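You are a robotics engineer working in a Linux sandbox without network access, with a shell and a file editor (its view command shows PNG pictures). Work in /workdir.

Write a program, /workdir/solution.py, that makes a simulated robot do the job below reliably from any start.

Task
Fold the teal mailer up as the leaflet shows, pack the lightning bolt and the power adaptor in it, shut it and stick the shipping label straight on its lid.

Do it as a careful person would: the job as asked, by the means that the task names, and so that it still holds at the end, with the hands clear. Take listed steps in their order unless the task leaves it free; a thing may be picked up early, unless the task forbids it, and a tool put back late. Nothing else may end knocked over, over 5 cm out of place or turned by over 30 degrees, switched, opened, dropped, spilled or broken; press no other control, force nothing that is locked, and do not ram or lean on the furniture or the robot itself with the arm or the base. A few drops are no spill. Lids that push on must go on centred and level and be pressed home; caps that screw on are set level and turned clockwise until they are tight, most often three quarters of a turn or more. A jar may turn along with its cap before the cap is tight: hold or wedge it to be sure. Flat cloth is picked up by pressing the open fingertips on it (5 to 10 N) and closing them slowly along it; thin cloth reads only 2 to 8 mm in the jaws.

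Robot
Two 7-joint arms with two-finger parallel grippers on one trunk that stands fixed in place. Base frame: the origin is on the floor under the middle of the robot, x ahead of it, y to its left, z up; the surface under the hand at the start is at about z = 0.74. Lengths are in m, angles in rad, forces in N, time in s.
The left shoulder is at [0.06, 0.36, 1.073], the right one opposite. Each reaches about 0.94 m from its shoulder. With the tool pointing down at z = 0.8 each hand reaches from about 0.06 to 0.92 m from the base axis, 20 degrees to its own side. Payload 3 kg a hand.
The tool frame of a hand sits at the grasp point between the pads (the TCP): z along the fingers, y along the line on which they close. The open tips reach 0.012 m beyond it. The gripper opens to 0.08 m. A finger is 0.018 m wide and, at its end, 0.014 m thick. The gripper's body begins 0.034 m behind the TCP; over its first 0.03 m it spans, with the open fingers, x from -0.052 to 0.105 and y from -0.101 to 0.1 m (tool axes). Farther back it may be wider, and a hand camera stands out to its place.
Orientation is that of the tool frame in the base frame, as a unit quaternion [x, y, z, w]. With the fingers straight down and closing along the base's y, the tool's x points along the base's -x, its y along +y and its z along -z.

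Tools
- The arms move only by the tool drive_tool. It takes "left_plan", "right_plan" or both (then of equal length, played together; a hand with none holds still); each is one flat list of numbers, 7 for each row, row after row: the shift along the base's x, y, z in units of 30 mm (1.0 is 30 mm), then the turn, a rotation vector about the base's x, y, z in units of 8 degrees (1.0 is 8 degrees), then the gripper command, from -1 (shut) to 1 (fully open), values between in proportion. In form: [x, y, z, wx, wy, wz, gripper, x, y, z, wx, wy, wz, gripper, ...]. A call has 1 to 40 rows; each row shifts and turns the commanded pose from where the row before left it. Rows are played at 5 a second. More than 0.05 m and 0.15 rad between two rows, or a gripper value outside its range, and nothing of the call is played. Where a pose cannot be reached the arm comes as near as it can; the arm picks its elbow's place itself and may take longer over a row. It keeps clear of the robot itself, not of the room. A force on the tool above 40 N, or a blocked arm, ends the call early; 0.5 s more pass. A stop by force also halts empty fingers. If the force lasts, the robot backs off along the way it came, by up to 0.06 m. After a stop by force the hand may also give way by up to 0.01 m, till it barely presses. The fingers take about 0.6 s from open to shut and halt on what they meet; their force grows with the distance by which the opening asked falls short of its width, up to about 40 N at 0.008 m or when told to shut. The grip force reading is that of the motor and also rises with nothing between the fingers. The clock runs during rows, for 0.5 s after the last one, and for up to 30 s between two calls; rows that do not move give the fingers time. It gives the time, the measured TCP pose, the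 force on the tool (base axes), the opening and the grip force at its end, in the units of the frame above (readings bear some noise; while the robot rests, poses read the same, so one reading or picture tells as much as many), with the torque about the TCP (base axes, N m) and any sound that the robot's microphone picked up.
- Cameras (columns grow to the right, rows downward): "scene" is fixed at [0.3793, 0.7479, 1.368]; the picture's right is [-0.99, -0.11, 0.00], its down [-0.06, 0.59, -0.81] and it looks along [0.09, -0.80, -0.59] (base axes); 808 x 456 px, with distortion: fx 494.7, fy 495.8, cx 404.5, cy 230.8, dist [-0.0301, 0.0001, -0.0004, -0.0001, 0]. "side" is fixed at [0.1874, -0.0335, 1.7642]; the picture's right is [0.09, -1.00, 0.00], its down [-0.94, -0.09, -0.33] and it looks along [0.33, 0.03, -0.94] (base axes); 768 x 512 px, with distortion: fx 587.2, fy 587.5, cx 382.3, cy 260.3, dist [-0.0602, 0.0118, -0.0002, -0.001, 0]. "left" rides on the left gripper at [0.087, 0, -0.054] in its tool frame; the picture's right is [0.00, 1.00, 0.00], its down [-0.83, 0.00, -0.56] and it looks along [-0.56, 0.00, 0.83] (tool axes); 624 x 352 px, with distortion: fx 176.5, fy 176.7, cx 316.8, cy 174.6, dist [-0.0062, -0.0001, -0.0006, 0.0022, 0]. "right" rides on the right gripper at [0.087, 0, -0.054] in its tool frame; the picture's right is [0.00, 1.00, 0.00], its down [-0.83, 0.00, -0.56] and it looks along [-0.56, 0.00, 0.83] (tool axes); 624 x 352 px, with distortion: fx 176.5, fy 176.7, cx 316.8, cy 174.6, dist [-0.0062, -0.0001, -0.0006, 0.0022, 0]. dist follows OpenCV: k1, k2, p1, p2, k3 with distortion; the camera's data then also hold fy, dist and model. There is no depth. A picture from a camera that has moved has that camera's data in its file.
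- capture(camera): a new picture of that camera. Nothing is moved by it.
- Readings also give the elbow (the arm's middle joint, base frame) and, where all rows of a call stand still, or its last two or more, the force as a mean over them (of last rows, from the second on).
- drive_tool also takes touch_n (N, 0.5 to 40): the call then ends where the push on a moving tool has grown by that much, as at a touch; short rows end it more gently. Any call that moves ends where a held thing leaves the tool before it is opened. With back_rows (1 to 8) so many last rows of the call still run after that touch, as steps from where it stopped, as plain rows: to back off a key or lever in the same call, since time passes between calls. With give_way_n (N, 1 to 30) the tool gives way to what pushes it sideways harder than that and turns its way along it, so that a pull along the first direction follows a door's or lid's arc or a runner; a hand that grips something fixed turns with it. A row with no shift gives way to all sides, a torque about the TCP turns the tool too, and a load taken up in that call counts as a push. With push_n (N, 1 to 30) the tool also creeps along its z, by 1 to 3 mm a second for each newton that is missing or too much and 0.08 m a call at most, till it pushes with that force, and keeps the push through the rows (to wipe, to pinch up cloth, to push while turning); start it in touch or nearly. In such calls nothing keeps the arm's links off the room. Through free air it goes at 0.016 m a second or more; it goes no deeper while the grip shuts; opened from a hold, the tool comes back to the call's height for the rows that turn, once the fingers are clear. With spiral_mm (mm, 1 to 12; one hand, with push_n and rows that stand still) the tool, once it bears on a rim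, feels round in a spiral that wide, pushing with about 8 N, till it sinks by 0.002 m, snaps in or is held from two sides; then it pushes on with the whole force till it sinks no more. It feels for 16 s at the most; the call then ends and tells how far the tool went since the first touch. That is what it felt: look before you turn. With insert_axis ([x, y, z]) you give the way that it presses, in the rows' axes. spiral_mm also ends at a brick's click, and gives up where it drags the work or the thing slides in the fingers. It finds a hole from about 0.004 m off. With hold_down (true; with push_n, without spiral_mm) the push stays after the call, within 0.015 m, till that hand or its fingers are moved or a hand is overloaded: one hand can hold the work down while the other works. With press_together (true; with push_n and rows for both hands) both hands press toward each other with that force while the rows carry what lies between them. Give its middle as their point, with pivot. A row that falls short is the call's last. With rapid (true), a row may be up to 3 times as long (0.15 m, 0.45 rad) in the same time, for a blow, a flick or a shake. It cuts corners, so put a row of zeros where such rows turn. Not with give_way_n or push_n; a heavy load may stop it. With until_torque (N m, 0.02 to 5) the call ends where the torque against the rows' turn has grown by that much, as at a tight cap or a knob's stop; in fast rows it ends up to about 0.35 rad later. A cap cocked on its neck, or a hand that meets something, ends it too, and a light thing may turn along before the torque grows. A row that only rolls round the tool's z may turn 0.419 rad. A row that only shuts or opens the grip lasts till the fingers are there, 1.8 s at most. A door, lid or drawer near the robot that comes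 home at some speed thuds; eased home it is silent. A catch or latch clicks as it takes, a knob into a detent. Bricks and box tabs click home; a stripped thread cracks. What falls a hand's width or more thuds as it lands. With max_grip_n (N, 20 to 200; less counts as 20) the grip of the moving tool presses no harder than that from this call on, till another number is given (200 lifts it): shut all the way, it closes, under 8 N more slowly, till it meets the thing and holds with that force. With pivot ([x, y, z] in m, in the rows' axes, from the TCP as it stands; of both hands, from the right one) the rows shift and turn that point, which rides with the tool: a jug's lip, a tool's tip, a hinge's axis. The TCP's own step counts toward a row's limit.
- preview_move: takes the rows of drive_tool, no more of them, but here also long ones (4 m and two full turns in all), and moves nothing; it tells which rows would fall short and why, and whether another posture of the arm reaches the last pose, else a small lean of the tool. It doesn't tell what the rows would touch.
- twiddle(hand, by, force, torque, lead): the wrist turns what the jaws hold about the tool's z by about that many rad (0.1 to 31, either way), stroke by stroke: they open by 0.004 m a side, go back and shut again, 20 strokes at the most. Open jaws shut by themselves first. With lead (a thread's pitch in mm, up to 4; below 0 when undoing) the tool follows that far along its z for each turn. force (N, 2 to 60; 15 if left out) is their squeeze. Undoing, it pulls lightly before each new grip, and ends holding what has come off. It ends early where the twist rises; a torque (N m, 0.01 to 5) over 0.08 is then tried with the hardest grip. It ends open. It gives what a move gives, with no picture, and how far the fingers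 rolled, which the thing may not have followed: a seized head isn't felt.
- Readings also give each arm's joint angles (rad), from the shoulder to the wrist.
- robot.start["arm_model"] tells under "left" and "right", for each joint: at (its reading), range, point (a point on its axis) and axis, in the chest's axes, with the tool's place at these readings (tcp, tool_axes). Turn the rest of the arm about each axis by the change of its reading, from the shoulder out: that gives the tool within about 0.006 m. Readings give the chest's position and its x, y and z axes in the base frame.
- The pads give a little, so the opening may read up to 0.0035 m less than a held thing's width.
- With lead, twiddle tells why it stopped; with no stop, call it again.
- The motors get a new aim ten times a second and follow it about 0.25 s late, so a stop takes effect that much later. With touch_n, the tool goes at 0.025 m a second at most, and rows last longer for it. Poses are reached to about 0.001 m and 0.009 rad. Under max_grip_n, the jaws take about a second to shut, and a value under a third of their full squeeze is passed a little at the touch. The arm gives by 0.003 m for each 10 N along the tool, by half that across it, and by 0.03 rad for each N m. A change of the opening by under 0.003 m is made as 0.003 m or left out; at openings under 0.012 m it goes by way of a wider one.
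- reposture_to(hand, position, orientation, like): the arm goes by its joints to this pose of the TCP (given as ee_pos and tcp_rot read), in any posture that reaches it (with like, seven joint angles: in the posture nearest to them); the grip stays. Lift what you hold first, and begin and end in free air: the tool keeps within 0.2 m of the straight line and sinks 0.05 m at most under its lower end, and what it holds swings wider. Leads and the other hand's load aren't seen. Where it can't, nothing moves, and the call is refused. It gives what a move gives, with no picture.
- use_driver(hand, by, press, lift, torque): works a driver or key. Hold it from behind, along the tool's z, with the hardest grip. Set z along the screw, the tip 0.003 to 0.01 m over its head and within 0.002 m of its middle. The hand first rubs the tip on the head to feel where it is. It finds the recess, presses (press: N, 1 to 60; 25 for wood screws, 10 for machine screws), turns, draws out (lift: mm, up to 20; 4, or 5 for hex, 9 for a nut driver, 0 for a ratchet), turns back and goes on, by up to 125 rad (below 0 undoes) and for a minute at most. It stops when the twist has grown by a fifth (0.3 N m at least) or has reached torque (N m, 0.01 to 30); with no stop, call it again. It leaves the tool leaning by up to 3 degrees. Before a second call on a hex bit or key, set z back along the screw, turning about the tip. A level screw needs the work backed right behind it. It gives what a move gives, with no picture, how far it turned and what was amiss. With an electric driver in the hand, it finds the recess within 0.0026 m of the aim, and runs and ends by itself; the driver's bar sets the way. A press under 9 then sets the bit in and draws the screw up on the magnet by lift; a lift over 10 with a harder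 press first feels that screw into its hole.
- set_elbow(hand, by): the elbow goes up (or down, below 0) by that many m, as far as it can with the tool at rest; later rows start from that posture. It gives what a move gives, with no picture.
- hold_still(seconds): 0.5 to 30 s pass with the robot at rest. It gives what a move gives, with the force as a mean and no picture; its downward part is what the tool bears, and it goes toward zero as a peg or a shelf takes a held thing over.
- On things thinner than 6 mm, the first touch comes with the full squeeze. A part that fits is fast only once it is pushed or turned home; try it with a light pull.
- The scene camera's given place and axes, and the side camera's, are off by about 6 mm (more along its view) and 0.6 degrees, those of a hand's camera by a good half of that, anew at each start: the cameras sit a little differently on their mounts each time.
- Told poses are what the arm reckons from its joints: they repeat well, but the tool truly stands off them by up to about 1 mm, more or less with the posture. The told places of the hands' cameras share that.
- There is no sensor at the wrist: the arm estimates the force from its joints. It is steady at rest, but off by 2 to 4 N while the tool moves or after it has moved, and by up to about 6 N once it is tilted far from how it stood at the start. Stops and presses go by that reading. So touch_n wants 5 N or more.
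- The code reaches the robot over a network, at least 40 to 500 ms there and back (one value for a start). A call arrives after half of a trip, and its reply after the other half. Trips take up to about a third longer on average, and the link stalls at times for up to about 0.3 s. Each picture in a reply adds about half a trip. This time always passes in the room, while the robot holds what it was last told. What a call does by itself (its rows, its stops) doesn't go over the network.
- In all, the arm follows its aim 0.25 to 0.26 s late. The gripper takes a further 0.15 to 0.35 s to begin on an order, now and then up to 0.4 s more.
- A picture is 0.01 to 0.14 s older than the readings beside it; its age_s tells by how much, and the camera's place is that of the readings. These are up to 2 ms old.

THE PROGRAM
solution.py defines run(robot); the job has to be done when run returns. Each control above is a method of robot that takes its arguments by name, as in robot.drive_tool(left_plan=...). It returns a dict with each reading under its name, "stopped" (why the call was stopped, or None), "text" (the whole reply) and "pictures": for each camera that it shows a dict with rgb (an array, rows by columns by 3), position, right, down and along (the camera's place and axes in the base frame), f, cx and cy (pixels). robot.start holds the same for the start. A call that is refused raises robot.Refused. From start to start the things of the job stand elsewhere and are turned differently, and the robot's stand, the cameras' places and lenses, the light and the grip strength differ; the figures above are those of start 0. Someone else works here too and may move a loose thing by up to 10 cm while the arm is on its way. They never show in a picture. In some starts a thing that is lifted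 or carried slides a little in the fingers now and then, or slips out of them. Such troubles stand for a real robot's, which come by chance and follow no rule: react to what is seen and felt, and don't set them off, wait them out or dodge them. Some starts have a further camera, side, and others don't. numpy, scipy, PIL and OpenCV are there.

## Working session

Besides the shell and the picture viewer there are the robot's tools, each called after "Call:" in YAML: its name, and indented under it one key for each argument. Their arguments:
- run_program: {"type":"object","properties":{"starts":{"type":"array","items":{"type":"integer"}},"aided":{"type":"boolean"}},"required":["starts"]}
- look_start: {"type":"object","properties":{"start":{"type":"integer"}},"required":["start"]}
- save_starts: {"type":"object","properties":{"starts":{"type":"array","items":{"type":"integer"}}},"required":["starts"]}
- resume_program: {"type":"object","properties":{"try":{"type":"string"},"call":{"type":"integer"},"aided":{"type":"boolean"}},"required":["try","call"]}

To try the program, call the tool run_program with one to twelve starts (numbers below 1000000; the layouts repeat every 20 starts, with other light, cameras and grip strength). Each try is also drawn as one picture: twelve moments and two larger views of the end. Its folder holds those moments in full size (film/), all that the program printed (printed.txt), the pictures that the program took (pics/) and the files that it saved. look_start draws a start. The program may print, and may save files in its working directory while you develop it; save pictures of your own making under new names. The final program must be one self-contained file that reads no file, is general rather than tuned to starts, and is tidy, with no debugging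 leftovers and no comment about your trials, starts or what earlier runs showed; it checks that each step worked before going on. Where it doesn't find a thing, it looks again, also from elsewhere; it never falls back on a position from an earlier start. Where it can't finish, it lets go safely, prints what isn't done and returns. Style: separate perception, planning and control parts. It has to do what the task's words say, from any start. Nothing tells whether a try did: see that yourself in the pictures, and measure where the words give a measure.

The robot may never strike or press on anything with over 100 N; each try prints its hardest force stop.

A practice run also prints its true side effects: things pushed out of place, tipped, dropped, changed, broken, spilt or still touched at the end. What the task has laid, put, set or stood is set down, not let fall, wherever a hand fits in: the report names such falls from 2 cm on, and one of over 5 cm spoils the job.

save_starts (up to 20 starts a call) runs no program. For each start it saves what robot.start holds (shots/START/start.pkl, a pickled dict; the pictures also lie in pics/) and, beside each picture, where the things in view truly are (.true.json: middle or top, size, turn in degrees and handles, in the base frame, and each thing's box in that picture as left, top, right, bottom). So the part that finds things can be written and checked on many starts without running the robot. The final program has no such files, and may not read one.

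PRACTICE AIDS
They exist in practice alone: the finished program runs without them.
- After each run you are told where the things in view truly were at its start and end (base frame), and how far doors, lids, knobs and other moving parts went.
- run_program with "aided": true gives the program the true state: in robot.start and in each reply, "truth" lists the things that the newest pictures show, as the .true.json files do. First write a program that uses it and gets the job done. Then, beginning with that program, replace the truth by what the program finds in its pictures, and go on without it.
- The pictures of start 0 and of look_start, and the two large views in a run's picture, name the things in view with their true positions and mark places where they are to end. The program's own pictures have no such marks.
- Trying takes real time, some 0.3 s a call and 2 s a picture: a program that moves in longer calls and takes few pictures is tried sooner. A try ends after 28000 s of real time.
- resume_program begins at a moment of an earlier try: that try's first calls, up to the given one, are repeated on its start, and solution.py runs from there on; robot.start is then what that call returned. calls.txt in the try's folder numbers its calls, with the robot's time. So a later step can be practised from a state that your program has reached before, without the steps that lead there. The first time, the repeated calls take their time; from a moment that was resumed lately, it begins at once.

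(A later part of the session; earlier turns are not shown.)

Call:
resume_program:
  try: "109_start508"
  call: 116
  aided: true

```text
start 508: the program ran to its end; ended at 260 s after 25 calls; force stops 0; side effects: none; picture: runs/112_start508/film.png
truly, at the start (base frame, m): teal mailer middle [0.462, 0.11, 0.741], turned -95.0 degrees; lightning bolt middle [0.675, 0.304, 0.748], turned -46.0 degrees; teal mailer inside top [0.466, 0.109, 0.743], turned -95.0 degrees; power adaptor middle [0.378, 0.355, 0.751], turned -34.0 degrees; shipping label middle [0.628, -0.293, 0.815], turned -60.0 degrees; teal mailer left inner wall middle [0.48, 0.303, 0.741], turned to 0.0 degrees (shut 90.0, open 0.0); teal mailer left wall top middle [0.477, 0.269, 0.741], turned to 0.0 degrees (shut 90.0, open 0.0); teal mailer left front ear middle [0.386, 0.232, 0.741], turned to -0.0 degrees (shut 90.0, open 0.0); teal mailer left outer wall middle [0.473, 0.234, 0.741], turned to -0.0 degrees (shut 90.0, open 0.0); teal mailer right inner wall middle [0.443, -0.083, 0.741], turned to 0.0 degrees (shut 90.0, open 0.0); teal mailer right back ear middle [0.537, -0.013, 0.741], turned to 0.0 degrees (shut 90.0, open 0.0); teal mailer right wall top middle [0.447, -0.049, 0.741], turned to 0.0 degrees (shut 90.0, open 0.0); teal mailer right outer wall middle [0.45, -0.015, 0.741], turned to -0.0 degrees (shut 90.0, open 0.0); teal mailer right lid wing middle [0.626, -0.011, 0.741], turned to 0.0 degrees (shut 90.0, open 0.0); teal mailer left back ear middle [0.559, 0.216, 0.741], turned to 0.0 degrees (shut 90.0, open 0.0); label feeder middle [0.661, -0.274, 0.777], turned -60.0 degrees
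truly, at the end (base frame, m): teal mailer middle [0.483, 0.008, 0.741], turned -90.0 degrees; lightning bolt middle [0.675, 0.304, 0.748], turned -46.0 degrees; teal mailer inside top [0.487, 0.008, 0.743], turned -90.0 degrees; power adaptor middle [0.639, 0.399, 0.751], turned -1.0 degrees; shipping label middle [0.628, -0.293, 0.815], turned -60.0 degrees; teal mailer left lid wing middle [0.555, 0.114, 0.859], turned to -0.2 degrees (shut 90.0, open 0.0); teal mailer right lid wing middle [0.556, -0.096, 0.859], turned to 0.0 degrees (shut 90.0, open 0.0); teal mailer tuck flap middle [0.563, 0.009, 0.941], turned to -0.0 degrees (shut 90.0, open 0.0); teal mailer lid middle [0.556, 0.009, 0.858], turned to 5.5 degrees (shut 90.0, open 0.0); teal mailer left front ear middle [0.421, 0.123, 0.771], turned to -0.7 degrees (shut 90.0, open 0.0); teal mailer right front ear middle [0.423, -0.107, 0.771], turned to -0.7 degrees (shut 90.0, open 0.0); teal mailer left back ear middle [0.545, 0.124, 0.771], turned to -1.3 degrees (shut 90.0, open 0.0); teal mailer right back ear middle [0.546, -0.106, 0.771], turned to -1.3 degrees (shut 90.0, open 0.0); teal mailer left inner wall middle [0.482, 0.203, 0.742], turned to 0.2 degrees (shut 90.0, open 0.0); teal mailer left wall top middle [0.482, 0.168, 0.742], turned to -0.2 degrees (shut 90.0, open 0.0); teal mailer right inner wall middle [0.485, -0.186, 0.742], turned to 0.0 degrees (shut 90.0, open 0.0)
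truly, parts that move: teal mailer left inner wall turns from 90 (shut) to 0 (open) degrees: 0 at the start, 0 to 0.3 on the way, 0.2 at the end; teal mailer left wall top turns from 90 (shut) to 0 (open) degrees: 0 at the start, -0.3 to 0 on the way, -0.2 at the end; teal mailer left front ear turns from 90 (shut) to 0 (open) degrees: -0 at the start, -13.2 to -0 on the way, -0.7 at the end; teal mailer left outer wall turns from 90 (shut) to 0 (open) degrees: -0 at the start, -0 to -0 on the way, 0 at the end; teal mailer right inner wall turns from 90 (shut) to 0 (open) degrees: 0 at the start, 0 to 0 on the way, 0 at the end; teal mailer right back ear turns from 90 (shut) to 0 (open) degrees: 0 at the start, -15.1 to 0 on the way, -1.3 at the end; teal mailer right wall top turns from 90 (shut) to 0 (open) degrees: 0 at the start, 0 to 0 on the way, 0 at the end; teal mailer right outer wall turns from 90 (shut) to 0 (open) degrees: -0 at the start, -0 to 0.6 on the way, 0 at the end
```

```bash
cd /workdir && cat final.sh && ./final.sh && cp solution.py old/final_113.py && wc solution.py && python3 -c "import ast;ast.parse(open('solution.py').read())" && head -60 solution.py
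```

```text
#!/bin/bash
cd /workdir; cat src/{geo,card,see,plan,ctl,job,main}.py | grep -v '^ *dbg(' | cat -s > /tmp/f0.py
python3 - <<'P'
import re
s=''.join(open(f'/workdir/src/{n}.py').read() for n in 'geo card see plan ctl job main'.split())
s=''.join(l for l in s.splitlines(True) if not l.strip().startswith('dbg('))
s=re.sub(r'\n{4,}','\n\n\n',s)
open('/workdir/solution.py','w').write(s.strip('\n')+'\n')
P
python3 -m py_compile solution.py && echo built final; grep -c dbg solution.py; wc -l solution.py
built final
0
1942 solution.py
 1942 11604 96266 solution.py
"""Folds the teal mailer, packs the lightning bolt and the power adaptor in it, shuts it and labels it.

The parts: geometry, the things' measures, perception, planning, and control of the arms and of the job."""

import re
from collections import namedtuple
from contextlib import contextmanager

import cv2
import numpy as np
from scipy.ndimage import map_coordinates
from scipy.spatial.transform import Rotation

# ======================================================================================
# Geometry. Lengths are in mm and angles in degrees; only the Arms class speaks metres.
# ======================================================================================

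TIP = 12.2          # fingertips, beyond the TCP
HALF_FINGER = 8.7   # half a finger's width
FINGER = 14.0       # a finger's thickness at its end
UP = np.array([0.0, 0.0, 1.0])
HAND = {1: "right", -1: "left"}
SIDE = {"right": 1, "left": -1}
MIDDLE_HEADING = {"left": 125.0, "right": -125.0}   # the middle of each wrist's roll

Pose = namedtuple("Pose", "pos rot width")


def sin(angle):
    return np.sin(np.radians(angle))


def cos(angle):
    return np.cos(np.radians(angle))


def wrap(angle, middle=0.0):
    return (angle - middle + 180.0) % 360.0 - 180.0 + middle


def toward(heading, amount=1.0):
    return np.array([cos(heading), sin(heading)]) * amount


def spin(vector):
    """The rotation matrix of a rotation vector given in degrees."""
    return cv2.Rodrigues(np.radians(np.asarray(vector, float)))[0]


def attitude(heading, lean=(0.0, 0.0)):
    """The tool pointing down with its camera toward `heading`, then its wrist leant toward +x and +y."""
    upright = np.array([[cos(heading), sin(heading), 0], [sin(heading), -cos(heading), 0], [0, 0, -1]])
    return spin([-lean[1], lean[0], 0]) @ upright


def heading_and_lean(rot):
    """The inverse of attitude()."""
    wrist = -rot[:, 2]
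    flat = np.hypot(wrist[0], wrist[1])
    lean = wrist[:2] / max(flat, 1e-9) * np.degrees(np.arctan2(flat, wrist[2]))
```

Call:
run_program:
  starts: [600,602,605,607,608,609,610,612,613,617]

```text
start 600: the program ran to its end; ended at 941 s after 495 calls; force stops 0; side effects: none; picture: runs/113_start600/film.png
truly, at the start (base frame, m): teal mailer middle [0.535, 0.075, 0.741], turned 140.0 degrees; lightning bolt middle [0.68, 0.281, 0.748], turned 112.0 degrees; teal mailer inside top [0.533, 0.072, 0.743], turned 140.0 degrees; power adaptor middle [0.425, 0.298, 0.751], turned 123.0 degrees; shipping label middle [0.483, -0.34, 0.815], turned -65.0 degrees; teal mailer left lid wing middle [0.502, -0.126, 0.741], turned to 0.0 degrees (shut 90.0, open 0.0); teal mailer lid middle [0.422, -0.058, 0.741], turned to -0.0 degrees (shut 90.0, open 0.0); teal mailer back wall middle [0.478, 0.008, 0.741], turned to -0.0 degrees (shut 90.0, open 0.0); teal mailer left back ear middle [0.567, -0.065, 0.741], turned to 0.0 degrees (shut 90.0, open 0.0); teal mailer tuck flap middle [0.368, -0.121, 0.741], turned to -0.0 degrees (shut 90.0, open 0.0); teal mailer right front ear middle [0.504, 0.216, 0.741], turned to -0.0 degrees (shut 90.0, open 0.0); teal mailer right wall top middle [0.414, 0.179, 0.741], turned to 0.0 degrees (shut 90.0, open 0.0); teal mailer right inner wall middle [0.388, 0.201, 0.741], turned to 0.0 degrees (shut 90.0, open 0.0); teal mailer right outer wall middle [0.44, 0.156, 0.741], turned to -0.0 degrees (shut 90.0, open 0.0); teal mailer right lid wing middle [0.342, 0.01, 0.741], turned to 0.0 degrees (shut 90.0, open 0.0); teal mailer left outer wall middle [0.63, -0.006, 0.741], turned to -0.0 degrees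 (shut 90.0, open 0.0)
truly, at the end (base frame, m): teal mailer middle [0.466, 0.003, 0.741], turned -91.0 degrees; lightning bolt middle [0.463, 0.03, 0.751], turned 132.0 degrees; teal mailer inside top [0.47, 0.003, 0.743], turned -91.0 degrees; power adaptor middle [0.459, -0.034, 0.754], turned -3.0 degrees; shipping label middle [0.468, -0.018, 0.806], turned -91.0 degrees; teal mailer right wall top middle [0.464, -0.087, 0.805], turned to 88.9 degrees (shut 90.0, open 0.0); teal mailer left wall top middle [0.467, 0.093, 0.805], turned to 87.4 degrees (shut 90.0, open 0.0); teal mailer right lid wing middle [0.465, -0.077, 0.781], turned to 93.2 degrees (shut 90.0, open 0.0); teal mailer left lid wing middle [0.468, 0.084, 0.781], turned to 93.7 degrees (shut 90.0, open 0.0); teal mailer right outer wall middle [0.464, -0.09, 0.773], turned to 89.6 degrees (shut 90.0, open 0.0); teal mailer left outer wall middle [0.467, 0.097, 0.773], turned to 89.6 degrees (shut 90.0, open 0.0); teal mailer right inner wall middle [0.465, -0.083, 0.774], turned to 90.4 degrees (shut 90.0, open 0.0); teal mailer left inner wall middle [0.467, 0.09, 0.774], turned to 92.0 degrees (shut 90.0, open 0.0); teal mailer right front ear middle [0.433, -0.086, 0.772], turned to 89.5 degrees (shut 90.0, open 0.0); teal mailer left front ear middle [0.435, 0.094, 0.772], turned to 89.5 degrees (shut 90.0, open 0.0); teal mailer right back ear middle [0.496, -0.087, 0.771], turned to 89.5 degrees (shut 90.0, open 0.0)
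truly, parts that move: teal mailer left lid wing turns from 90 (shut) to 0 (open) degrees: 0 at the start, -40 to 162.8 on the way, 93.7 at the end; teal mailer lid turns from 90 (shut) to 0 (open) degrees: -0 at the start, -0 to 89.8 on the way, 89.8 at the end; teal mailer back wall turns from 90 (shut) to 0 (open) degrees: -0 at the start, -0.3 to 144 on the way, 90.6 at the end; teal mailer left back ear turns from 90 (shut) to 0 (open) degrees: 0 at the start, -17 to 153.1 on the way, 89.5 at the end; teal mailer tuck flap turns from 90 (shut) to 0 (open) degrees: -0 at the start, -0.4 to 121.1 on the way, 89.8 at the end; teal mailer right front ear turns from 90 (shut) to 0 (open) degrees: -0 at the start, -12.2 to 143.5 on the way, 89.5 at the end; teal mailer right wall top turns from 90 (shut) to 0 (open) degrees: 0 at the start, -0.4 to 98.9 on the way, 88.9 at the end; teal mailer right inner wall turns from 90 (shut) to 0 (open) degrees: 0 at the start, -0.2 to 108.4 on the way, 90.4 at the end
The mailer is folded, packed, shut and labelled.

start 602: the program ran to its end; ended at 960 s after 513 calls; force stops 0; side effects: none; picture: runs/113_start602/film.png
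truly, at the start (base frame, m): teal mailer middle [0.487, -0.149, 0.741], turned 17.0 degrees; lightning bolt middle [0.503, 0.276, 0.748], turned 108.0 degrees; teal mailer inside top [0.486, -0.145, 0.743], turned 17.0 degrees; power adaptor middle [0.32, 0.276, 0.751], turned -129.0 degrees; shipping label middle [0.508, -0.395, 0.815], turned -90.0 degrees; label feeder middle [0.546, -0.395, 0.777], turned -90.0 degrees; teal mailer right front ear middle [0.622, -0.198, 0.741], turned to -0.0 degrees (shut 90.0, open 0.0); teal mailer front wall middle [0.513, -0.233, 0.741], turned to 0.0 degrees (shut 90.0, open 0.0); teal mailer right outer wall middle [0.607, -0.112, 0.741], turned to -0.0 degrees (shut 90.0, open 0.0); teal mailer right wall top middle [0.64, -0.102, 0.741], turned to 0.0 degrees (shut 90.0, open 0.0); teal mailer right inner wall middle [0.673, -0.092, 0.741], turned to 0.0 degrees (shut 90.0, open 0.0); pink neon reel middle [0.825, 0.33, 0.758], turned 12.0 degrees; mailer leaflet middle [0.829, -0.05, 0.873], turned -90.0 degrees; teal mailer left front ear middle [0.402, -0.265, 0.741], turned to -0.0 degrees (shut 90.0, open 0.0); teal mailer right lid wing middle [0.537, 0.049, 0.741], turned to 0.0 degrees (shut 90.0, open 0.0); teal mailer right back ear middle [0.572, -0.033, 0.741], turned to 0.0 degrees (shut 90.0, open 0.0)
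truly, at the end (base frame, m): teal mailer middle [0.477, 0.007, 0.741], turned -90.0 degrees; lightning bolt middle [0.476, 0.032, 0.751], turned 134.0 degrees; teal mailer inside top [0.481, 0.007, 0.743], turned -90.0 degrees; power adaptor middle [0.471, -0.032, 0.754], turned -1.0 degrees; shipping label middle [0.478, -0.014, 0.804], turned -90.0 degrees; teal mailer left wall top middle [0.477, 0.098, 0.805], turned to 87.2 degrees (shut 90.0, open 0.0); teal mailer right wall top middle [0.478, -0.083, 0.805], turned to 89.1 degrees (shut 90.0, open 0.0); teal mailer left lid wing middle [0.478, 0.088, 0.779], turned to 93.9 degrees (shut 90.0, open 0.0); teal mailer right lid wing middle [0.479, -0.074, 0.779], turned to 91.0 degrees (shut 90.0, open 0.0); teal mailer left outer wall middle [0.477, 0.101, 0.773], turned to 89.6 degrees (shut 90.0, open 0.0); teal mailer right outer wall middle [0.478, -0.086, 0.773], turned to 89.6 degrees (shut 90.0, open 0.0); teal mailer left inner wall middle [0.477, 0.094, 0.774], turned to 92.1 degrees (shut 90.0, open 0.0); teal mailer right inner wall middle [0.478, -0.079, 0.774], turned to 90.3 degrees (shut 90.0, open 0.0); teal mailer left front ear middle [0.445, 0.097, 0.772], turned to 89.5 degrees (shut 90.0, open 0.0); teal mailer left back ear middle [0.508, 0.098, 0.771], turned to 89.5 degrees (shut 90.0, open 0.0); teal mailer right front ear middle [0.446, -0.083, 0.772], turned to 89.5 degrees (shut 90.0, open 0.0)
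truly, parts that move: teal mailer right front ear turns from 90 (shut) to 0 (open) degrees: -0 at the start, -15.9 to 143.2 on the way, 89.5 at the end; teal mailer front wall turns from 90 (shut) to 0 (open) degrees: 0 at the start, 0 to 143.8 on the way, 89.4 at the end; teal mailer right outer wall turns from 90 (shut) to 0 (open) degrees: -0 at the start, -1.9 to 90.4 on the way, 89.6 at the end; teal mailer right wall top turns from 90 (shut) to 0 (open) degrees: 0 at the start, 0 to 98.7 on the way, 89.1 at the end; teal mailer right inner wall turns from 90 (shut) to 0 (open) degrees: 0 at the start, 0 to 108.3 on the way, 90.3 at the end; teal mailer left front ear turns from 90 (shut) to 0 (open) degrees: -0 at the start, -15.9 to 148.3 on the way, 89.5 at the end; teal mailer right lid wing turns from 90 (shut) to 0 (open) degrees: 0 at the start, -0.7 to 158.3 on the way, 91 at the end; teal mailer right back ear turns from 90 (shut) to 0 (open) degrees: 0 at the start, -13.6 to 149.4 on the way, 89.5 at the end
The mailer is folded, packed, shut and labelled.

start 605: the program ran to its end; ended at 874 s after 464 calls; force stops 0; side effects: none; picture: runs/113_start605/film.png
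truly, at the start (base frame, m): teal mailer middle [0.54, -0.007, 0.741], turned -116.0 degrees; lightning bolt middle [0.521, 0.299, 0.748], turned -13.0 degrees; teal mailer inside top [0.543, -0.009, 0.743], turned -116.0 degrees; power adaptor middle [0.666, 0.254, 0.751], turned -8.0 degrees; shipping label middle [0.763, -0.259, 0.815], turned -127.0 degrees; teal mailer right back ear middle [0.568, -0.148, 0.741], turned to 0.0 degrees (shut 90.0, open 0.0); teal mailer right inner wall middle [0.456, -0.182, 0.741], turned to 0.0 degrees (shut 90.0, open 0.0); teal mailer right wall top middle [0.471, -0.151, 0.741], turned to 0.0 degrees (shut 90.0, open 0.0); teal mailer right lid wing middle [0.652, -0.177, 0.741], turned to 0.0 degrees (shut 90.0, open 0.0); teal mailer right outer wall middle [0.486, -0.12, 0.741], turned to -0.0 degrees (shut 90.0, open 0.0); teal mailer left front ear middle [0.511, 0.134, 0.741], turned to -0.0 degrees (shut 90.0, open 0.0); teal mailer left inner wall middle [0.623, 0.168, 0.741], turned to 0.0 degrees (shut 90.0, open 0.0); teal mailer left wall top middle [0.609, 0.137, 0.741], turned to 0.0 degrees (shut 90.0, open 0.0); teal mailer back wall middle [0.619, -0.045, 0.741], turned to -0.0 degrees (shut 90.0, open 0.0); teal mailer left outer wall middle [0.594, 0.106, 0.741], turned to -0.0 degrees (shut 90.0, open 0.0); teal mailer lid middle [0.697, -0.082, 0.741], turned to -0.0 degrees (shut 90.0, open 0.0)
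truly, at the end (base frame, m): teal mailer middle [0.48, 0.0, 0.741], turned -91.0 degrees; lightning bolt middle [0.476, 0.025, 0.751], turned -53.0 degrees; teal mailer inside top [0.484, 0.0, 0.743], turned -91.0 degrees; power adaptor middle [0.464, -0.036, 0.754], turned -3.0 degrees; shipping label middle [0.48, -0.02, 0.804], turned -92.0 degrees; teal mailer left wall top middle [0.481, 0.091, 0.805], turned to 87.5 degrees (shut 90.0, open 0.0); teal mailer right wall top middle [0.478, -0.09, 0.804], turned to 90.7 degrees (shut 90.0, open 0.0); teal mailer left lid wing middle [0.482, 0.081, 0.779], turned to 94.1 degrees (shut 90.0, open 0.0); teal mailer left outer wall middle [0.481, 0.094, 0.773], turned to 89.6 degrees (shut 90.0, open 0.0); teal mailer right lid wing middle [0.479, -0.081, 0.779], turned to 91.0 degrees (shut 90.0, open 0.0); teal mailer left inner wall middle [0.481, 0.087, 0.774], turned to 91.8 degrees (shut 90.0, open 0.0); teal mailer right outer wall middle [0.478, -0.093, 0.773], turned to 89.6 degrees (shut 90.0, open 0.0); teal mailer left front ear middle [0.449, 0.091, 0.772], turned to 89.5 degrees (shut 90.0, open 0.0); teal mailer right inner wall middle [0.478, -0.086, 0.773], turned to 88.7 degrees (shut 90.0, open 0.0); teal mailer left back ear middle [0.512, 0.09, 0.771], turned to 89.5 degrees (shut 90.0, open 0.0); teal mailer right front ear middle [0.446, -0.089, 0.772], turned to 89.5 degrees (shut 90.0, open 0.0)
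truly, parts that move: teal mailer right back ear turns from 90 (shut) to 0 (open) degrees: 0 at the start, -16.1 to 145.9 on the way, 89.5 at the end; teal mailer right inner wall turns from 90 (shut) to 0 (open) degrees: 0 at the start, 0 to 98.4 on the way, 88.7 at the end; teal mailer right wall top turns from 90 (shut) to 0 (open) degrees: 0 at the start, -0.1 to 99.2 on the way, 90.7 at the end; teal mailer right lid wing turns from 90 (shut) to 0 (open) degrees: 0 at the start, -0.1 to 158.4 on the way, 91 at the end; teal mailer right outer wall turns from 90 (shut) to 0 (open) degrees: -0 at the start, -2 to 90.4 on the way, 89.6 at the end; teal mailer left front ear turns from 90 (shut) to 0 (open) degrees: -0 at the start, -11.3 to 147.9 on the way, 89.5 at the end; teal mailer left inner wall turns from 90 (shut) to 0 (open) degrees: 0 at the start, 0 to 121.2 on the way, 91.8 at the end; teal mailer left wall top turns from 90 (shut) to 0 (open) degrees: 0 at the start, -0.4 to 89.3 on the way, 87.5 at the end
The mailer is folded, packed, shut and labelled.

start 607: the program ran to its end; ended at 926 s after 504 calls; force stops 1, the hardest at 40 N; side effects: none; picture: runs/113_start607/film.png
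truly, at the start (base frame, m): teal mailer middle [0.513, 0.171, 0.741], turned -54.0 degrees; lightning bolt middle [0.641, 0.442, 0.748], turned -56.0 degrees; teal mailer inside top [0.516, 0.173, 0.743], turned -54.0 degrees; power adaptor middle [0.487, 0.374, 0.751], turned -126.0 degrees; shipping label middle [0.555, -0.231, 0.815], turned -89.0 degrees; teal mailer right front ear middle [0.51, 0.027, 0.741], turned to -0.0 degrees (shut 90.0, open 0.0); label feeder middle [0.593, -0.231, 0.777], turned -89.0 degrees; teal mailer right inner wall middle [0.627, 0.014, 0.741], turned to 0.0 degrees (shut 90.0, open 0.0); teal mailer right wall top middle [0.607, 0.041, 0.741], turned to 0.0 degrees (shut 90.0, open 0.0); teal mailer left inner wall middle [0.399, 0.328, 0.741], turned to 0.0 degrees (shut 90.0, open 0.0); teal mailer right outer wall middle [0.586, 0.07, 0.741], turned to -0.0 degrees (shut 90.0, open 0.0); teal mailer left wall top middle [0.419, 0.3, 0.741], turned to 0.0 degrees (shut 90.0, open 0.0); teal mailer left outer wall middle [0.439, 0.272, 0.741], turned to -0.0 degrees (shut 90.0, open 0.0); teal mailer front wall middle [0.442, 0.119, 0.741], turned to 0.0 degrees (shut 90.0, open 0.0); teal mailer left back ear middle [0.515, 0.315, 0.741], turned to 0.0 degrees (shut 90.0, open 0.0); teal mailer left front ear middle [0.375, 0.213, 0.741], turned to -0.0 degrees (shut 90.0, open 0.0)
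truly, at the end (base frame, m): teal mailer middle [0.481, 0.011, 0.741], turned -89.0 degrees; lightning bolt middle [0.476, 0.036, 0.751], turned -45.0 degrees; power adaptor middle [0.472, -0.026, 0.754], turned 0.0 degrees; shipping label middle [0.481, -0.011, 0.806], turned -90.0 degrees; teal mailer right wall top middle [0.482, -0.079, 0.804], turned to 90.5 degrees (shut 90.0, open 0.0); teal mailer left wall top middle [0.48, 0.101, 0.805], turned to 87.6 degrees (shut 90.0, open 0.0); teal mailer right lid wing middle [0.482, -0.07, 0.781], turned to 91.3 degrees (shut 90.0, open 0.0); teal mailer left lid wing middle [0.481, 0.091, 0.781], turned to 95.5 degrees (shut 90.0, open 0.0); teal mailer right outer wall middle [0.482, -0.082, 0.773], turned to 89.6 degrees (shut 90.0, open 0.0); teal mailer left outer wall middle [0.48, 0.105, 0.773], turned to 89.6 degrees (shut 90.0, open 0.0); teal mailer right inner wall middle [0.482, -0.075, 0.773], turned to 88.8 degrees (shut 90.0, open 0.0); teal mailer left inner wall middle [0.48, 0.098, 0.774], turned to 91.8 degrees (shut 90.0, open 0.0); teal mailer right back ear middle [0.513, -0.079, 0.771], turned to 89.5 degrees (shut 90.0, open 0.0); teal mailer left front ear middle [0.448, 0.101, 0.772], turned to 89.5 degrees (shut 90.0, open 0.0); teal mailer left back ear middle [0.511, 0.102, 0.771], turned to 89.5 degrees (shut 90.0, open 0.0); label feeder middle [0.593, -0.231, 0.777], turned -89.0 degrees
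truly, parts that move: teal mailer right front ear turns from 90 (shut) to 0 (open) degrees: -0 at the start, -12.9 to 147.8 on the way, 89.5 at the end; teal mailer right inner wall turns from 90 (shut) to 0 (open) degrees: 0 at the start, -0.2 to 96.8 on the way, 88.8 at the end; teal mailer right wall top turns from 90 (shut) to 0 (open) degrees: 0 at the start, -0.5 to 98.8 on the way, 90.5 at the end; teal mailer left inner wall turns from 90 (shut) to 0 (open) degrees: 0 at the start, 0 to 121.3 on the way, 91.8 at the end; teal mailer right outer wall turns from 90 (shut) to 0 (open) degrees: -0 at the start, -2.5 to 90.4 on the way, 89.6 at the end; teal mailer left wall top turns from 90 (shut) to 0 (open) degrees: 0 at the start, -0.2 to 89.9 on the way, 87.6 at the end; teal mailer left outer wall turns from 90 (shut) to 0 (open) degrees: -0 at the start, -0 to 90.3 on the way, 89.6 at the end; teal mailer front wall turns from 90 (shut) to 0 (open) degrees: 0 at the start, 0 to 142.6 on the way, 89.4 at the end
Trouble in making room: the power adaptor is not where it was
The mailer is folded, packed, shut and labelled.

start 608: the program ran to its end; ended at 1000 s after 502 calls; force stops 0; side effects: none; picture: runs/113_start608/film.png
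truly, at the start (base frame, m): teal mailer middle [0.462, 0.11, 0.741], turned -95.0 degrees; lightning bolt middle [0.675, 0.304, 0.748], turned -46.0 degrees; teal mailer inside top [0.466, 0.109, 0.743], turned -95.0 degrees; power adaptor middle [0.378, 0.355, 0.751], turned -34.0 degrees; shipping label middle [0.628, -0.293, 0.815], turned -60.0 degrees; teal mailer left inner wall middle [0.48, 0.303, 0.741], turned to 0.0 degrees (shut 90.0, open 0.0); teal mailer left wall top middle [0.477, 0.269, 0.741], turned to 0.0 degrees (shut 90.0, open 0.0); teal mailer right inner wall middle [0.443, -0.083, 0.741], turned to 0.0 degrees (shut 90.0, open 0.0); teal mailer right wall top middle [0.447, -0.049, 0.741], turned to 0.0 degrees (shut 90.0, open 0.0); teal mailer right outer wall middle [0.45, -0.015, 0.741], turned to -0.0 degrees (shut 90.0, open 0.0); teal mailer right back ear middle [0.537, -0.013, 0.741], turned to 0.0 degrees (shut 90.0, open 0.0); teal mailer left outer wall middle [0.473, 0.234, 0.741], turned to -0.0 degrees (shut 90.0, open 0.0); teal mailer left front ear middle [0.386, 0.232, 0.741], turned to -0.0 degrees (shut 90.0, open 0.0); teal mailer left back ear middle [0.559, 0.216, 0.741], turned to 0.0 degrees (shut 90.0, open 0.0); teal mailer right front ear middle [0.365, 0.003, 0.741], turned to -0.0 degrees (shut 90.0, open 0.0); teal mailer right lid wing middle [0.626, -0.011, 0.741], turned to 0.0 degrees (shut 90.0, open 0.0)
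truly, at the end (base frame, m): teal mailer middle [0.476, 0.004, 0.741], turned -90.0 degrees; lightning bolt middle [0.476, 0.029, 0.751], turned -45.0 degrees; teal mailer inside top [0.48, 0.004, 0.743], turned -90.0 degrees; power adaptor middle [0.472, -0.033, 0.754], turned 0.0 degrees; shipping label middle [0.477, -0.018, 0.804], turned -89.0 degrees; teal mailer left wall top middle [0.475, 0.094, 0.805], turned to 87.6 degrees (shut 90.0, open 0.0); teal mailer right wall top middle [0.477, -0.086, 0.805], turned to 89.0 degrees (shut 90.0, open 0.0); teal mailer left lid wing middle [0.477, 0.085, 0.779], turned to 92.2 degrees (shut 90.0, open 0.0); teal mailer right lid wing middle [0.478, -0.077, 0.779], turned to 92.8 degrees (shut 90.0, open 0.0); teal mailer left outer wall middle [0.475, 0.097, 0.773], turned to 89.6 degrees (shut 90.0, open 0.0); teal mailer right outer wall middle [0.477, -0.09, 0.773], turned to 89.6 degrees (shut 90.0, open 0.0); teal mailer left inner wall middle [0.476, 0.09, 0.774], turned to 91.7 degrees (shut 90.0, open 0.0); teal mailer right inner wall middle [0.477, -0.083, 0.774], turned to 90.4 degrees (shut 90.0, open 0.0); teal mailer right front ear middle [0.445, -0.087, 0.772], turned to 89.5 degrees (shut 90.0, open 0.0); teal mailer left front ear middle [0.444, 0.094, 0.772], turned to 89.5 degrees (shut 90.0, open 0.0); teal mailer left back ear middle [0.506, 0.094, 0.771], turned to 89.5 degrees (shut 90.0, open 0.0)
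truly, parts that move: teal mailer left inner wall turns from 90 (shut) to 0 (open) degrees: 0 at the start, 0 to 116.1 on the way, 91.7 at the end; teal mailer left wall top turns from 90 (shut) to 0 (open) degrees: 0 at the start, -0.2 to 89.7 on the way, 87.6 at the end; teal mailer right inner wall turns from 90 (shut) to 0 (open) degrees: 0 at the start, -0.3 to 108.1 on the way, 90.4 at the end; teal mailer right wall top turns from 90 (shut) to 0 (open) degrees: 0 at the start, -0.5 to 98.8 on the way, 89 at the end; teal mailer right outer wall turns from 90 (shut) to 0 (open) degrees: -0 at the start, -2.6 to 90.5 on the way, 89.6 at the end; teal mailer right back ear turns from 90 (shut) to 0 (open) degrees: 0 at the start, -14.1 to 153.7 on the way, 89.5 at the end; teal mailer left outer wall turns from 90 (shut) to 0 (open) degrees: -0 at the start, -0.1 to 90.4 on the way, 89.6 at the end; teal mailer left front ear turns from 90 (shut) to 0 (open) degrees: -0 at the start, -17 to 146.5 on the way, 89.5 at the end
Trouble in making room: stopped in row 2 (left hand): the arm was blocked (arm near the robot's body)
The mailer is folded, packed, shut and labelled.

start 609: the program ran to its end; ended at 890 s after 476 calls; force stops 1, the hardest at 40 N; side effects: none; picture: runs/113_start609/film.png
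truly, at the start (base frame, m): teal mailer middle [0.474, 0.077, 0.741], turned -106.0 degrees; lightning bolt middle [0.694, 0.335, 0.748], turned -28.0 degrees; teal mailer inside top [0.478, 0.076, 0.743], turned -106.0 degrees; power adaptor middle [0.455, 0.388, 0.751], turned 0.0 degrees; shipping label middle [0.652, -0.192, 0.815], turned -104.0 degrees; teal mailer right wall top middle [0.43, -0.076, 0.741], turned to 0.0 degrees (shut 90.0, open 0.0); teal mailer right back ear middle [0.526, -0.057, 0.741], turned to 0.0 degrees (shut 90.0, open 0.0); teal mailer right outer wall middle [0.44, -0.043, 0.741], turned to -0.0 degrees (shut 90.0, open 0.0); teal mailer right inner wall middle [0.421, -0.109, 0.741], turned to 0.0 degrees (shut 90.0, open 0.0); teal mailer right lid wing middle [0.613, -0.072, 0.741], turned to 0.0 degrees (shut 90.0, open 0.0); teal mailer right front ear middle [0.359, -0.009, 0.741], turned to -0.0 degrees (shut 90.0, open 0.0); teal mailer back wall middle [0.559, 0.053, 0.741], turned to -0.0 degrees (shut 90.0, open 0.0); teal mailer left inner wall middle [0.527, 0.264, 0.741], turned to 0.0 degrees (shut 90.0, open 0.0); teal mailer lid middle [0.642, 0.03, 0.741], turned to -0.0 degrees (shut 90.0, open 0.0); teal mailer left wall top middle [0.518, 0.231, 0.741], turned to 0.0 degrees (shut 90.0, open 0.0); teal mailer front wall middle [0.39, 0.102, 0.741], turned to 0.0 degrees (shut 90.0, open 0.0)
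truly, at the end (base frame, m): teal mailer middle [0.472, 0.007, 0.741], turned -90.0 degrees; lightning bolt middle [0.469, 0.032, 0.751], turned -47.0 degrees; power adaptor middle [0.465, -0.031, 0.754], turned 1.0 degrees; shipping label middle [0.473, -0.014, 0.804], turned -91.0 degrees; teal mailer right wall top middle [0.472, -0.083, 0.805], turned to 88.9 degrees (shut 90.0, open 0.0); teal mailer left wall top middle [0.472, 0.097, 0.805], turned to 87.9 degrees (shut 90.0, open 0.0); teal mailer right lid wing middle [0.473, -0.074, 0.779], turned to 91.8 degrees (shut 90.0, open 0.0); teal mailer left lid wing middle [0.473, 0.088, 0.779], turned to 93.8 degrees (shut 90.0, open 0.0); teal mailer right outer wall middle [0.472, -0.086, 0.773], turned to 89.6 degrees (shut 90.0, open 0.0); teal mailer left outer wall middle [0.472, 0.101, 0.773], turned to 89.6 degrees (shut 90.0, open 0.0); teal mailer right inner wall middle [0.472, -0.079, 0.774], turned to 90.4 degrees (shut 90.0, open 0.0); teal mailer left inner wall middle [0.472, 0.093, 0.774], turned to 91.5 degrees (shut 90.0, open 0.0); teal mailer left front ear middle [0.44, 0.097, 0.772], turned to 89.5 degrees (shut 90.0, open 0.0); teal mailer left back ear middle [0.503, 0.097, 0.771], turned to 89.5 degrees (shut 90.0, open 0.0); teal mailer lid middle [0.472, 0.007, 0.802], turned to 91.5 degrees (shut 90.0, open 0.0); teal mailer back wall middle [0.528, 0.007, 0.773], turned to 90.9 degrees (shut 90.0, open 0.0)
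truly, parts that move: teal mailer right wall top turns from 90 (shut) to 0 (open) degrees: 0 at the start, -0.6 to 98.5 on the way, 88.9 at the end; teal mailer right back ear turns from 90 (shut) to 0 (open) degrees: 0 at the start, -14.5 to 153 on the way, 89.5 at the end; teal mailer right outer wall turns from 90 (shut) to 0 (open) degrees: -0 at the start, -2.7 to 90.4 on the way, 89.6 at the end; teal mailer right inner wall turns from 90 (shut) to 0 (open) degrees: 0 at the start, -0.4 to 111.3 on the way, 90.4 at the end; teal mailer right lid wing turns from 90 (shut) to 0 (open) degrees: 0 at the start, -0.4 to 160.3 on the way, 91.8 at the end; teal mailer right front ear turns from 90 (shut) to 0 (open) degrees: -0 at the start, -15.2 to 144.5 on the way, 89.5 at the end; teal mailer back wall turns from 90 (shut) to 0 (open) degrees: -0 at the start, -0.3 to 143.1 on the way, 90.9 at the end; teal mailer left inner wall turns from 90 (shut) to 0 (open) degrees: 0 at the start, 0 to 121.7 on the way, 91.5 at the end
The mailer is folded, packed, shut and labelled.

start 610: the program ran to its end; ended at 981 s after 486 calls; force stops 0; side effects: none; picture: runs/113_start610/film.png
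truly, at the start (base frame, m): teal mailer middle [0.324, 0.005, 0.741], turned -91.0 degrees; lightning bolt middle [0.31, 0.346, 0.748], turned -87.0 degrees; teal mailer inside top [0.328, 0.005, 0.743], turned -91.0 degrees; power adaptor middle [0.51, 0.253, 0.751], turned -113.0 degrees; shipping label middle [0.478, -0.296, 0.815], turned -114.0 degrees; mailer leaflet middle [0.776, -0.063, 0.873], turned -89.0 degrees; teal mailer right lid wing middle [0.497, -0.103, 0.741], turned to 0.0 degrees (shut 90.0, open 0.0); teal mailer tuck flap middle [0.581, 0.0, 0.741], turned to -0.0 degrees (shut 90.0, open 0.0); teal mailer left lid wing middle [0.501, 0.107, 0.741], turned to 0.0 degrees (shut 90.0, open 0.0); teal mailer lid middle [0.498, 0.002, 0.741], turned to -0.0 degrees (shut 90.0, open 0.0); label feeder middle [0.512, -0.311, 0.777], turned -114.0 degrees; teal mailer left back ear middle [0.413, 0.119, 0.741], turned to 0.0 degrees (shut 90.0, open 0.0); teal mailer left inner wall middle [0.328, 0.2, 0.741], turned to 0.0 degrees (shut 90.0, open 0.0); teal mailer left wall top middle [0.327, 0.165, 0.741], turned to 0.0 degrees (shut 90.0, open 0.0); teal mailer right back ear middle [0.408, -0.111, 0.741], turned to 0.0 degrees (shut 90.0, open 0.0); teal mailer left outer wall middle [0.327, 0.13, 0.741], turned to -0.0 degrees (shut 90.0, open 0.0)
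truly, at the end (base frame, m): teal mailer middle [0.478, 0.003, 0.741], turned -91.0 degrees; lightning bolt middle [0.477, 0.027, 0.751], turned -50.0 degrees; teal mailer inside top [0.482, 0.003, 0.743], turned -91.0 degrees; power adaptor middle [0.468, -0.034, 0.754], turned -3.0 degrees; shipping label middle [0.479, -0.018, 0.804], turned -91.0 degrees; teal mailer left wall top middle [0.48, 0.093, 0.805], turned to 87.9 degrees (shut 90.0, open 0.0); teal mailer right wall top middle [0.477, -0.087, 0.805], turned to 90.2 degrees (shut 90.0, open 0.0); teal mailer left lid wing middle [0.481, 0.084, 0.779], turned to 93.2 degrees (shut 90.0, open 0.0); teal mailer right lid wing middle [0.478, -0.078, 0.779], turned to 92.4 degrees (shut 90.0, open 0.0); teal mailer left outer wall middle [0.48, 0.096, 0.773], turned to 89.6 degrees (shut 90.0, open 0.0); teal mailer right outer wall middle [0.477, -0.091, 0.773], turned to 89.6 degrees (shut 90.0, open 0.0); teal mailer left inner wall middle [0.48, 0.089, 0.774], turned to 91.4 degrees (shut 90.0, open 0.0); teal mailer right inner wall middle [0.477, -0.084, 0.774], turned to 89.2 degrees (shut 90.0, open 0.0); teal mailer left front ear middle [0.448, 0.094, 0.772], turned to 89.5 degrees (shut 90.0, open 0.0); teal mailer right front ear middle [0.445, -0.087, 0.772], turned to 89.5 degrees (shut 90.0, open 0.0); teal mailer right back ear middle [0.508, -0.088, 0.771], turned to 89.5 degrees (shut 90.0, open 0.0)
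truly, parts that move: teal mailer right lid wing turns from 90 (shut) to 0 (open) degrees: 0 at the start, 0 to 160.5 on the way, 92.4 at the end; teal mailer tuck flap turns from 90 (shut) to 0 (open) degrees: -0 at the start, -0 to 121.4 on the way, 88.1 at the end; teal mailer left lid wing turns from 90 (shut) to 0 (open) degrees: 0 at the start, -40.6 to 164.3 on the way, 93.2 at the end; teal mailer lid turns from 90 (shut) to 0 (open) degrees: -0 at the start, -0 to 91.5 on the way, 91.5 at the end; teal mailer left back ear turns from 90 (shut) to 0 (open) degrees: 0 at the start, -18.1 to 151.8 on the way, 89.5 at the end; teal mailer left inner wall turns from 90 (shut) to 0 (open) degrees: 0 at the start, 0 to 115.3 on the way, 91.4 at the end; teal mailer left wall top turns from 90 (shut) to 0 (open) degrees: 0 at the start, -0.3 to 90 on the way, 87.9 at the end; teal mailer right back ear turns from 90 (shut) to 0 (open) degrees: 0 at the start, -18.1 to 149.2 on the way, 89.5 at the end
Trouble in packing the lightning bolt: stopped in row 3 (left hand): the arm was blocked (arm near the robot's body)
The mailer is folded, packed, shut and labelled.

start 612: the program ran to its end; ended at 999 s after 503 calls; force stops 0; side effects: none; picture: runs/113_start612/film.png
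truly, at the start (base frame, m): teal mailer middle [0.636, -0.005, 0.741], turned 157.0 degrees; lightning bolt middle [0.575, 0.421, 0.748], turned 95.0 degrees; teal mailer inside top [0.634, -0.009, 0.743], turned 157.0 degrees; power adaptor middle [0.778, 0.179, 0.751], turned 23.0 degrees; shipping label middle [0.658, -0.345, 0.815], turned -90.0 degrees; teal mailer tuck flap middle [0.534, -0.241, 0.741], turned to -0.0 degrees (shut 90.0, open 0.0); teal mailer lid middle [0.567, -0.165, 0.741], turned to -0.0 degrees (shut 90.0, open 0.0); label feeder middle [0.696, -0.345, 0.777], turned -90.0 degrees; teal mailer left lid wing middle [0.663, -0.207, 0.741], turned to 0.0 degrees (shut 90.0, open 0.0); teal mailer right lid wing middle [0.47, -0.124, 0.741], turned to 0.0 degrees (shut 90.0, open 0.0); teal mailer back wall middle [0.601, -0.086, 0.741], turned to -0.0 degrees (shut 90.0, open 0.0); teal mailer left back ear middle [0.707, -0.13, 0.741], turned to 0.0 degrees (shut 90.0, open 0.0); teal mailer right back ear middle [0.496, -0.039, 0.741], turned to 0.0 degrees (shut 90.0, open 0.0); teal mailer right front ear middle [0.565, 0.12, 0.741], turned to -0.0 degrees (shut 90.0, open 0.0); teal mailer right inner wall middle [0.458, 0.072, 0.741], turned to 0.0 degrees (shut 90.0, open 0.0); teal mailer right wall top middle [0.489, 0.058, 0.741], turned to 0.0 degrees (shut 90.0, open 0.0)
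truly, at the end (base frame, m): teal mailer middle [0.469, 0.011, 0.741], turned -93.0 degrees; lightning bolt middle [0.469, 0.034, 0.751], turned 131.0 degrees; teal mailer inside top [0.473, 0.01, 0.743], turned -93.0 degrees; power adaptor middle [0.459, -0.027, 0.754], turned -4.0 degrees; shipping label middle [0.47, -0.009, 0.804], turned -93.0 degrees; teal mailer left wall top middle [0.473, 0.101, 0.805], turned to 87.5 degrees (shut 90.0, open 0.0); teal mailer right wall top middle [0.464, -0.079, 0.805], turned to 90.0 degrees (shut 90.0, open 0.0); teal mailer left lid wing middle [0.474, 0.091, 0.779], turned to 94.3 degrees (shut 90.0, open 0.0); teal mailer left outer wall middle [0.474, 0.104, 0.773], turned to 89.6 degrees (shut 90.0, open 0.0); teal mailer right lid wing middle [0.466, -0.071, 0.779], turned to 90.3 degrees (shut 90.0, open 0.0); teal mailer left inner wall middle [0.473, 0.097, 0.774], turned to 91.8 degrees (shut 90.0, open 0.0); teal mailer left front ear middle [0.442, 0.102, 0.772], turned to 89.5 degrees (shut 90.0, open 0.0); teal mailer right outer wall middle [0.464, -0.083, 0.773], turned to 89.6 degrees (shut 90.0, open 0.0); teal mailer right inner wall middle [0.465, -0.076, 0.774], turned to 89.3 degrees (shut 90.0, open 0.0); teal mailer left back ear middle [0.504, 0.099, 0.771], turned to 89.5 degrees (shut 90.0, open 0.0); teal mailer right back ear middle [0.495, -0.081, 0.771], turned to 89.5 degrees (shut 90.0, open 0.0)
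truly, parts that move: teal mailer tuck flap turns from 90 (shut) to 0 (open) degrees: -0 at the start, -0 to 120.5 on the way, 88.1 at the end; teal mailer lid turns from 90 (shut) to 0 (open) degrees: -0 at the start, -0 to 91.5 on the way, 91.5 at the end; teal mailer left lid wing turns from 90 (shut) to 0 (open) degrees: 0 at the start, -38.9 to 163.8 on the way, 94.3 at the end; teal mailer right lid wing turns from 90 (shut) to 0 (open) degrees: 0 at the start, -0.4 to 156.7 on the way, 90.3 at the end; teal mailer back wall turns from 90 (shut) to 0 (open) degrees: -0 at the start, -0.3 to 143.5 on the way, 90.9 at the end; teal mailer left back ear turns from 90 (shut) to 0 (open) degrees: 0 at the start, -15.5 to 153.7 on the way, 89.5 at the end; teal mailer right back ear turns from 90 (shut) to 0 (open) degrees: 0 at the start, -15.5 to 149.8 on the way, 89.5 at the end; teal mailer right front ear turns from 90 (shut) to 0 (open) degrees: -0 at the start, -13.6 to 142.6 on the way, 89.5 at the end
The mailer is folded, packed, shut and labelled.

start 613: the program ran to its end; ended at 996 s after 490 calls; force stops 0; side effects: none; picture: runs/113_start613/film.png
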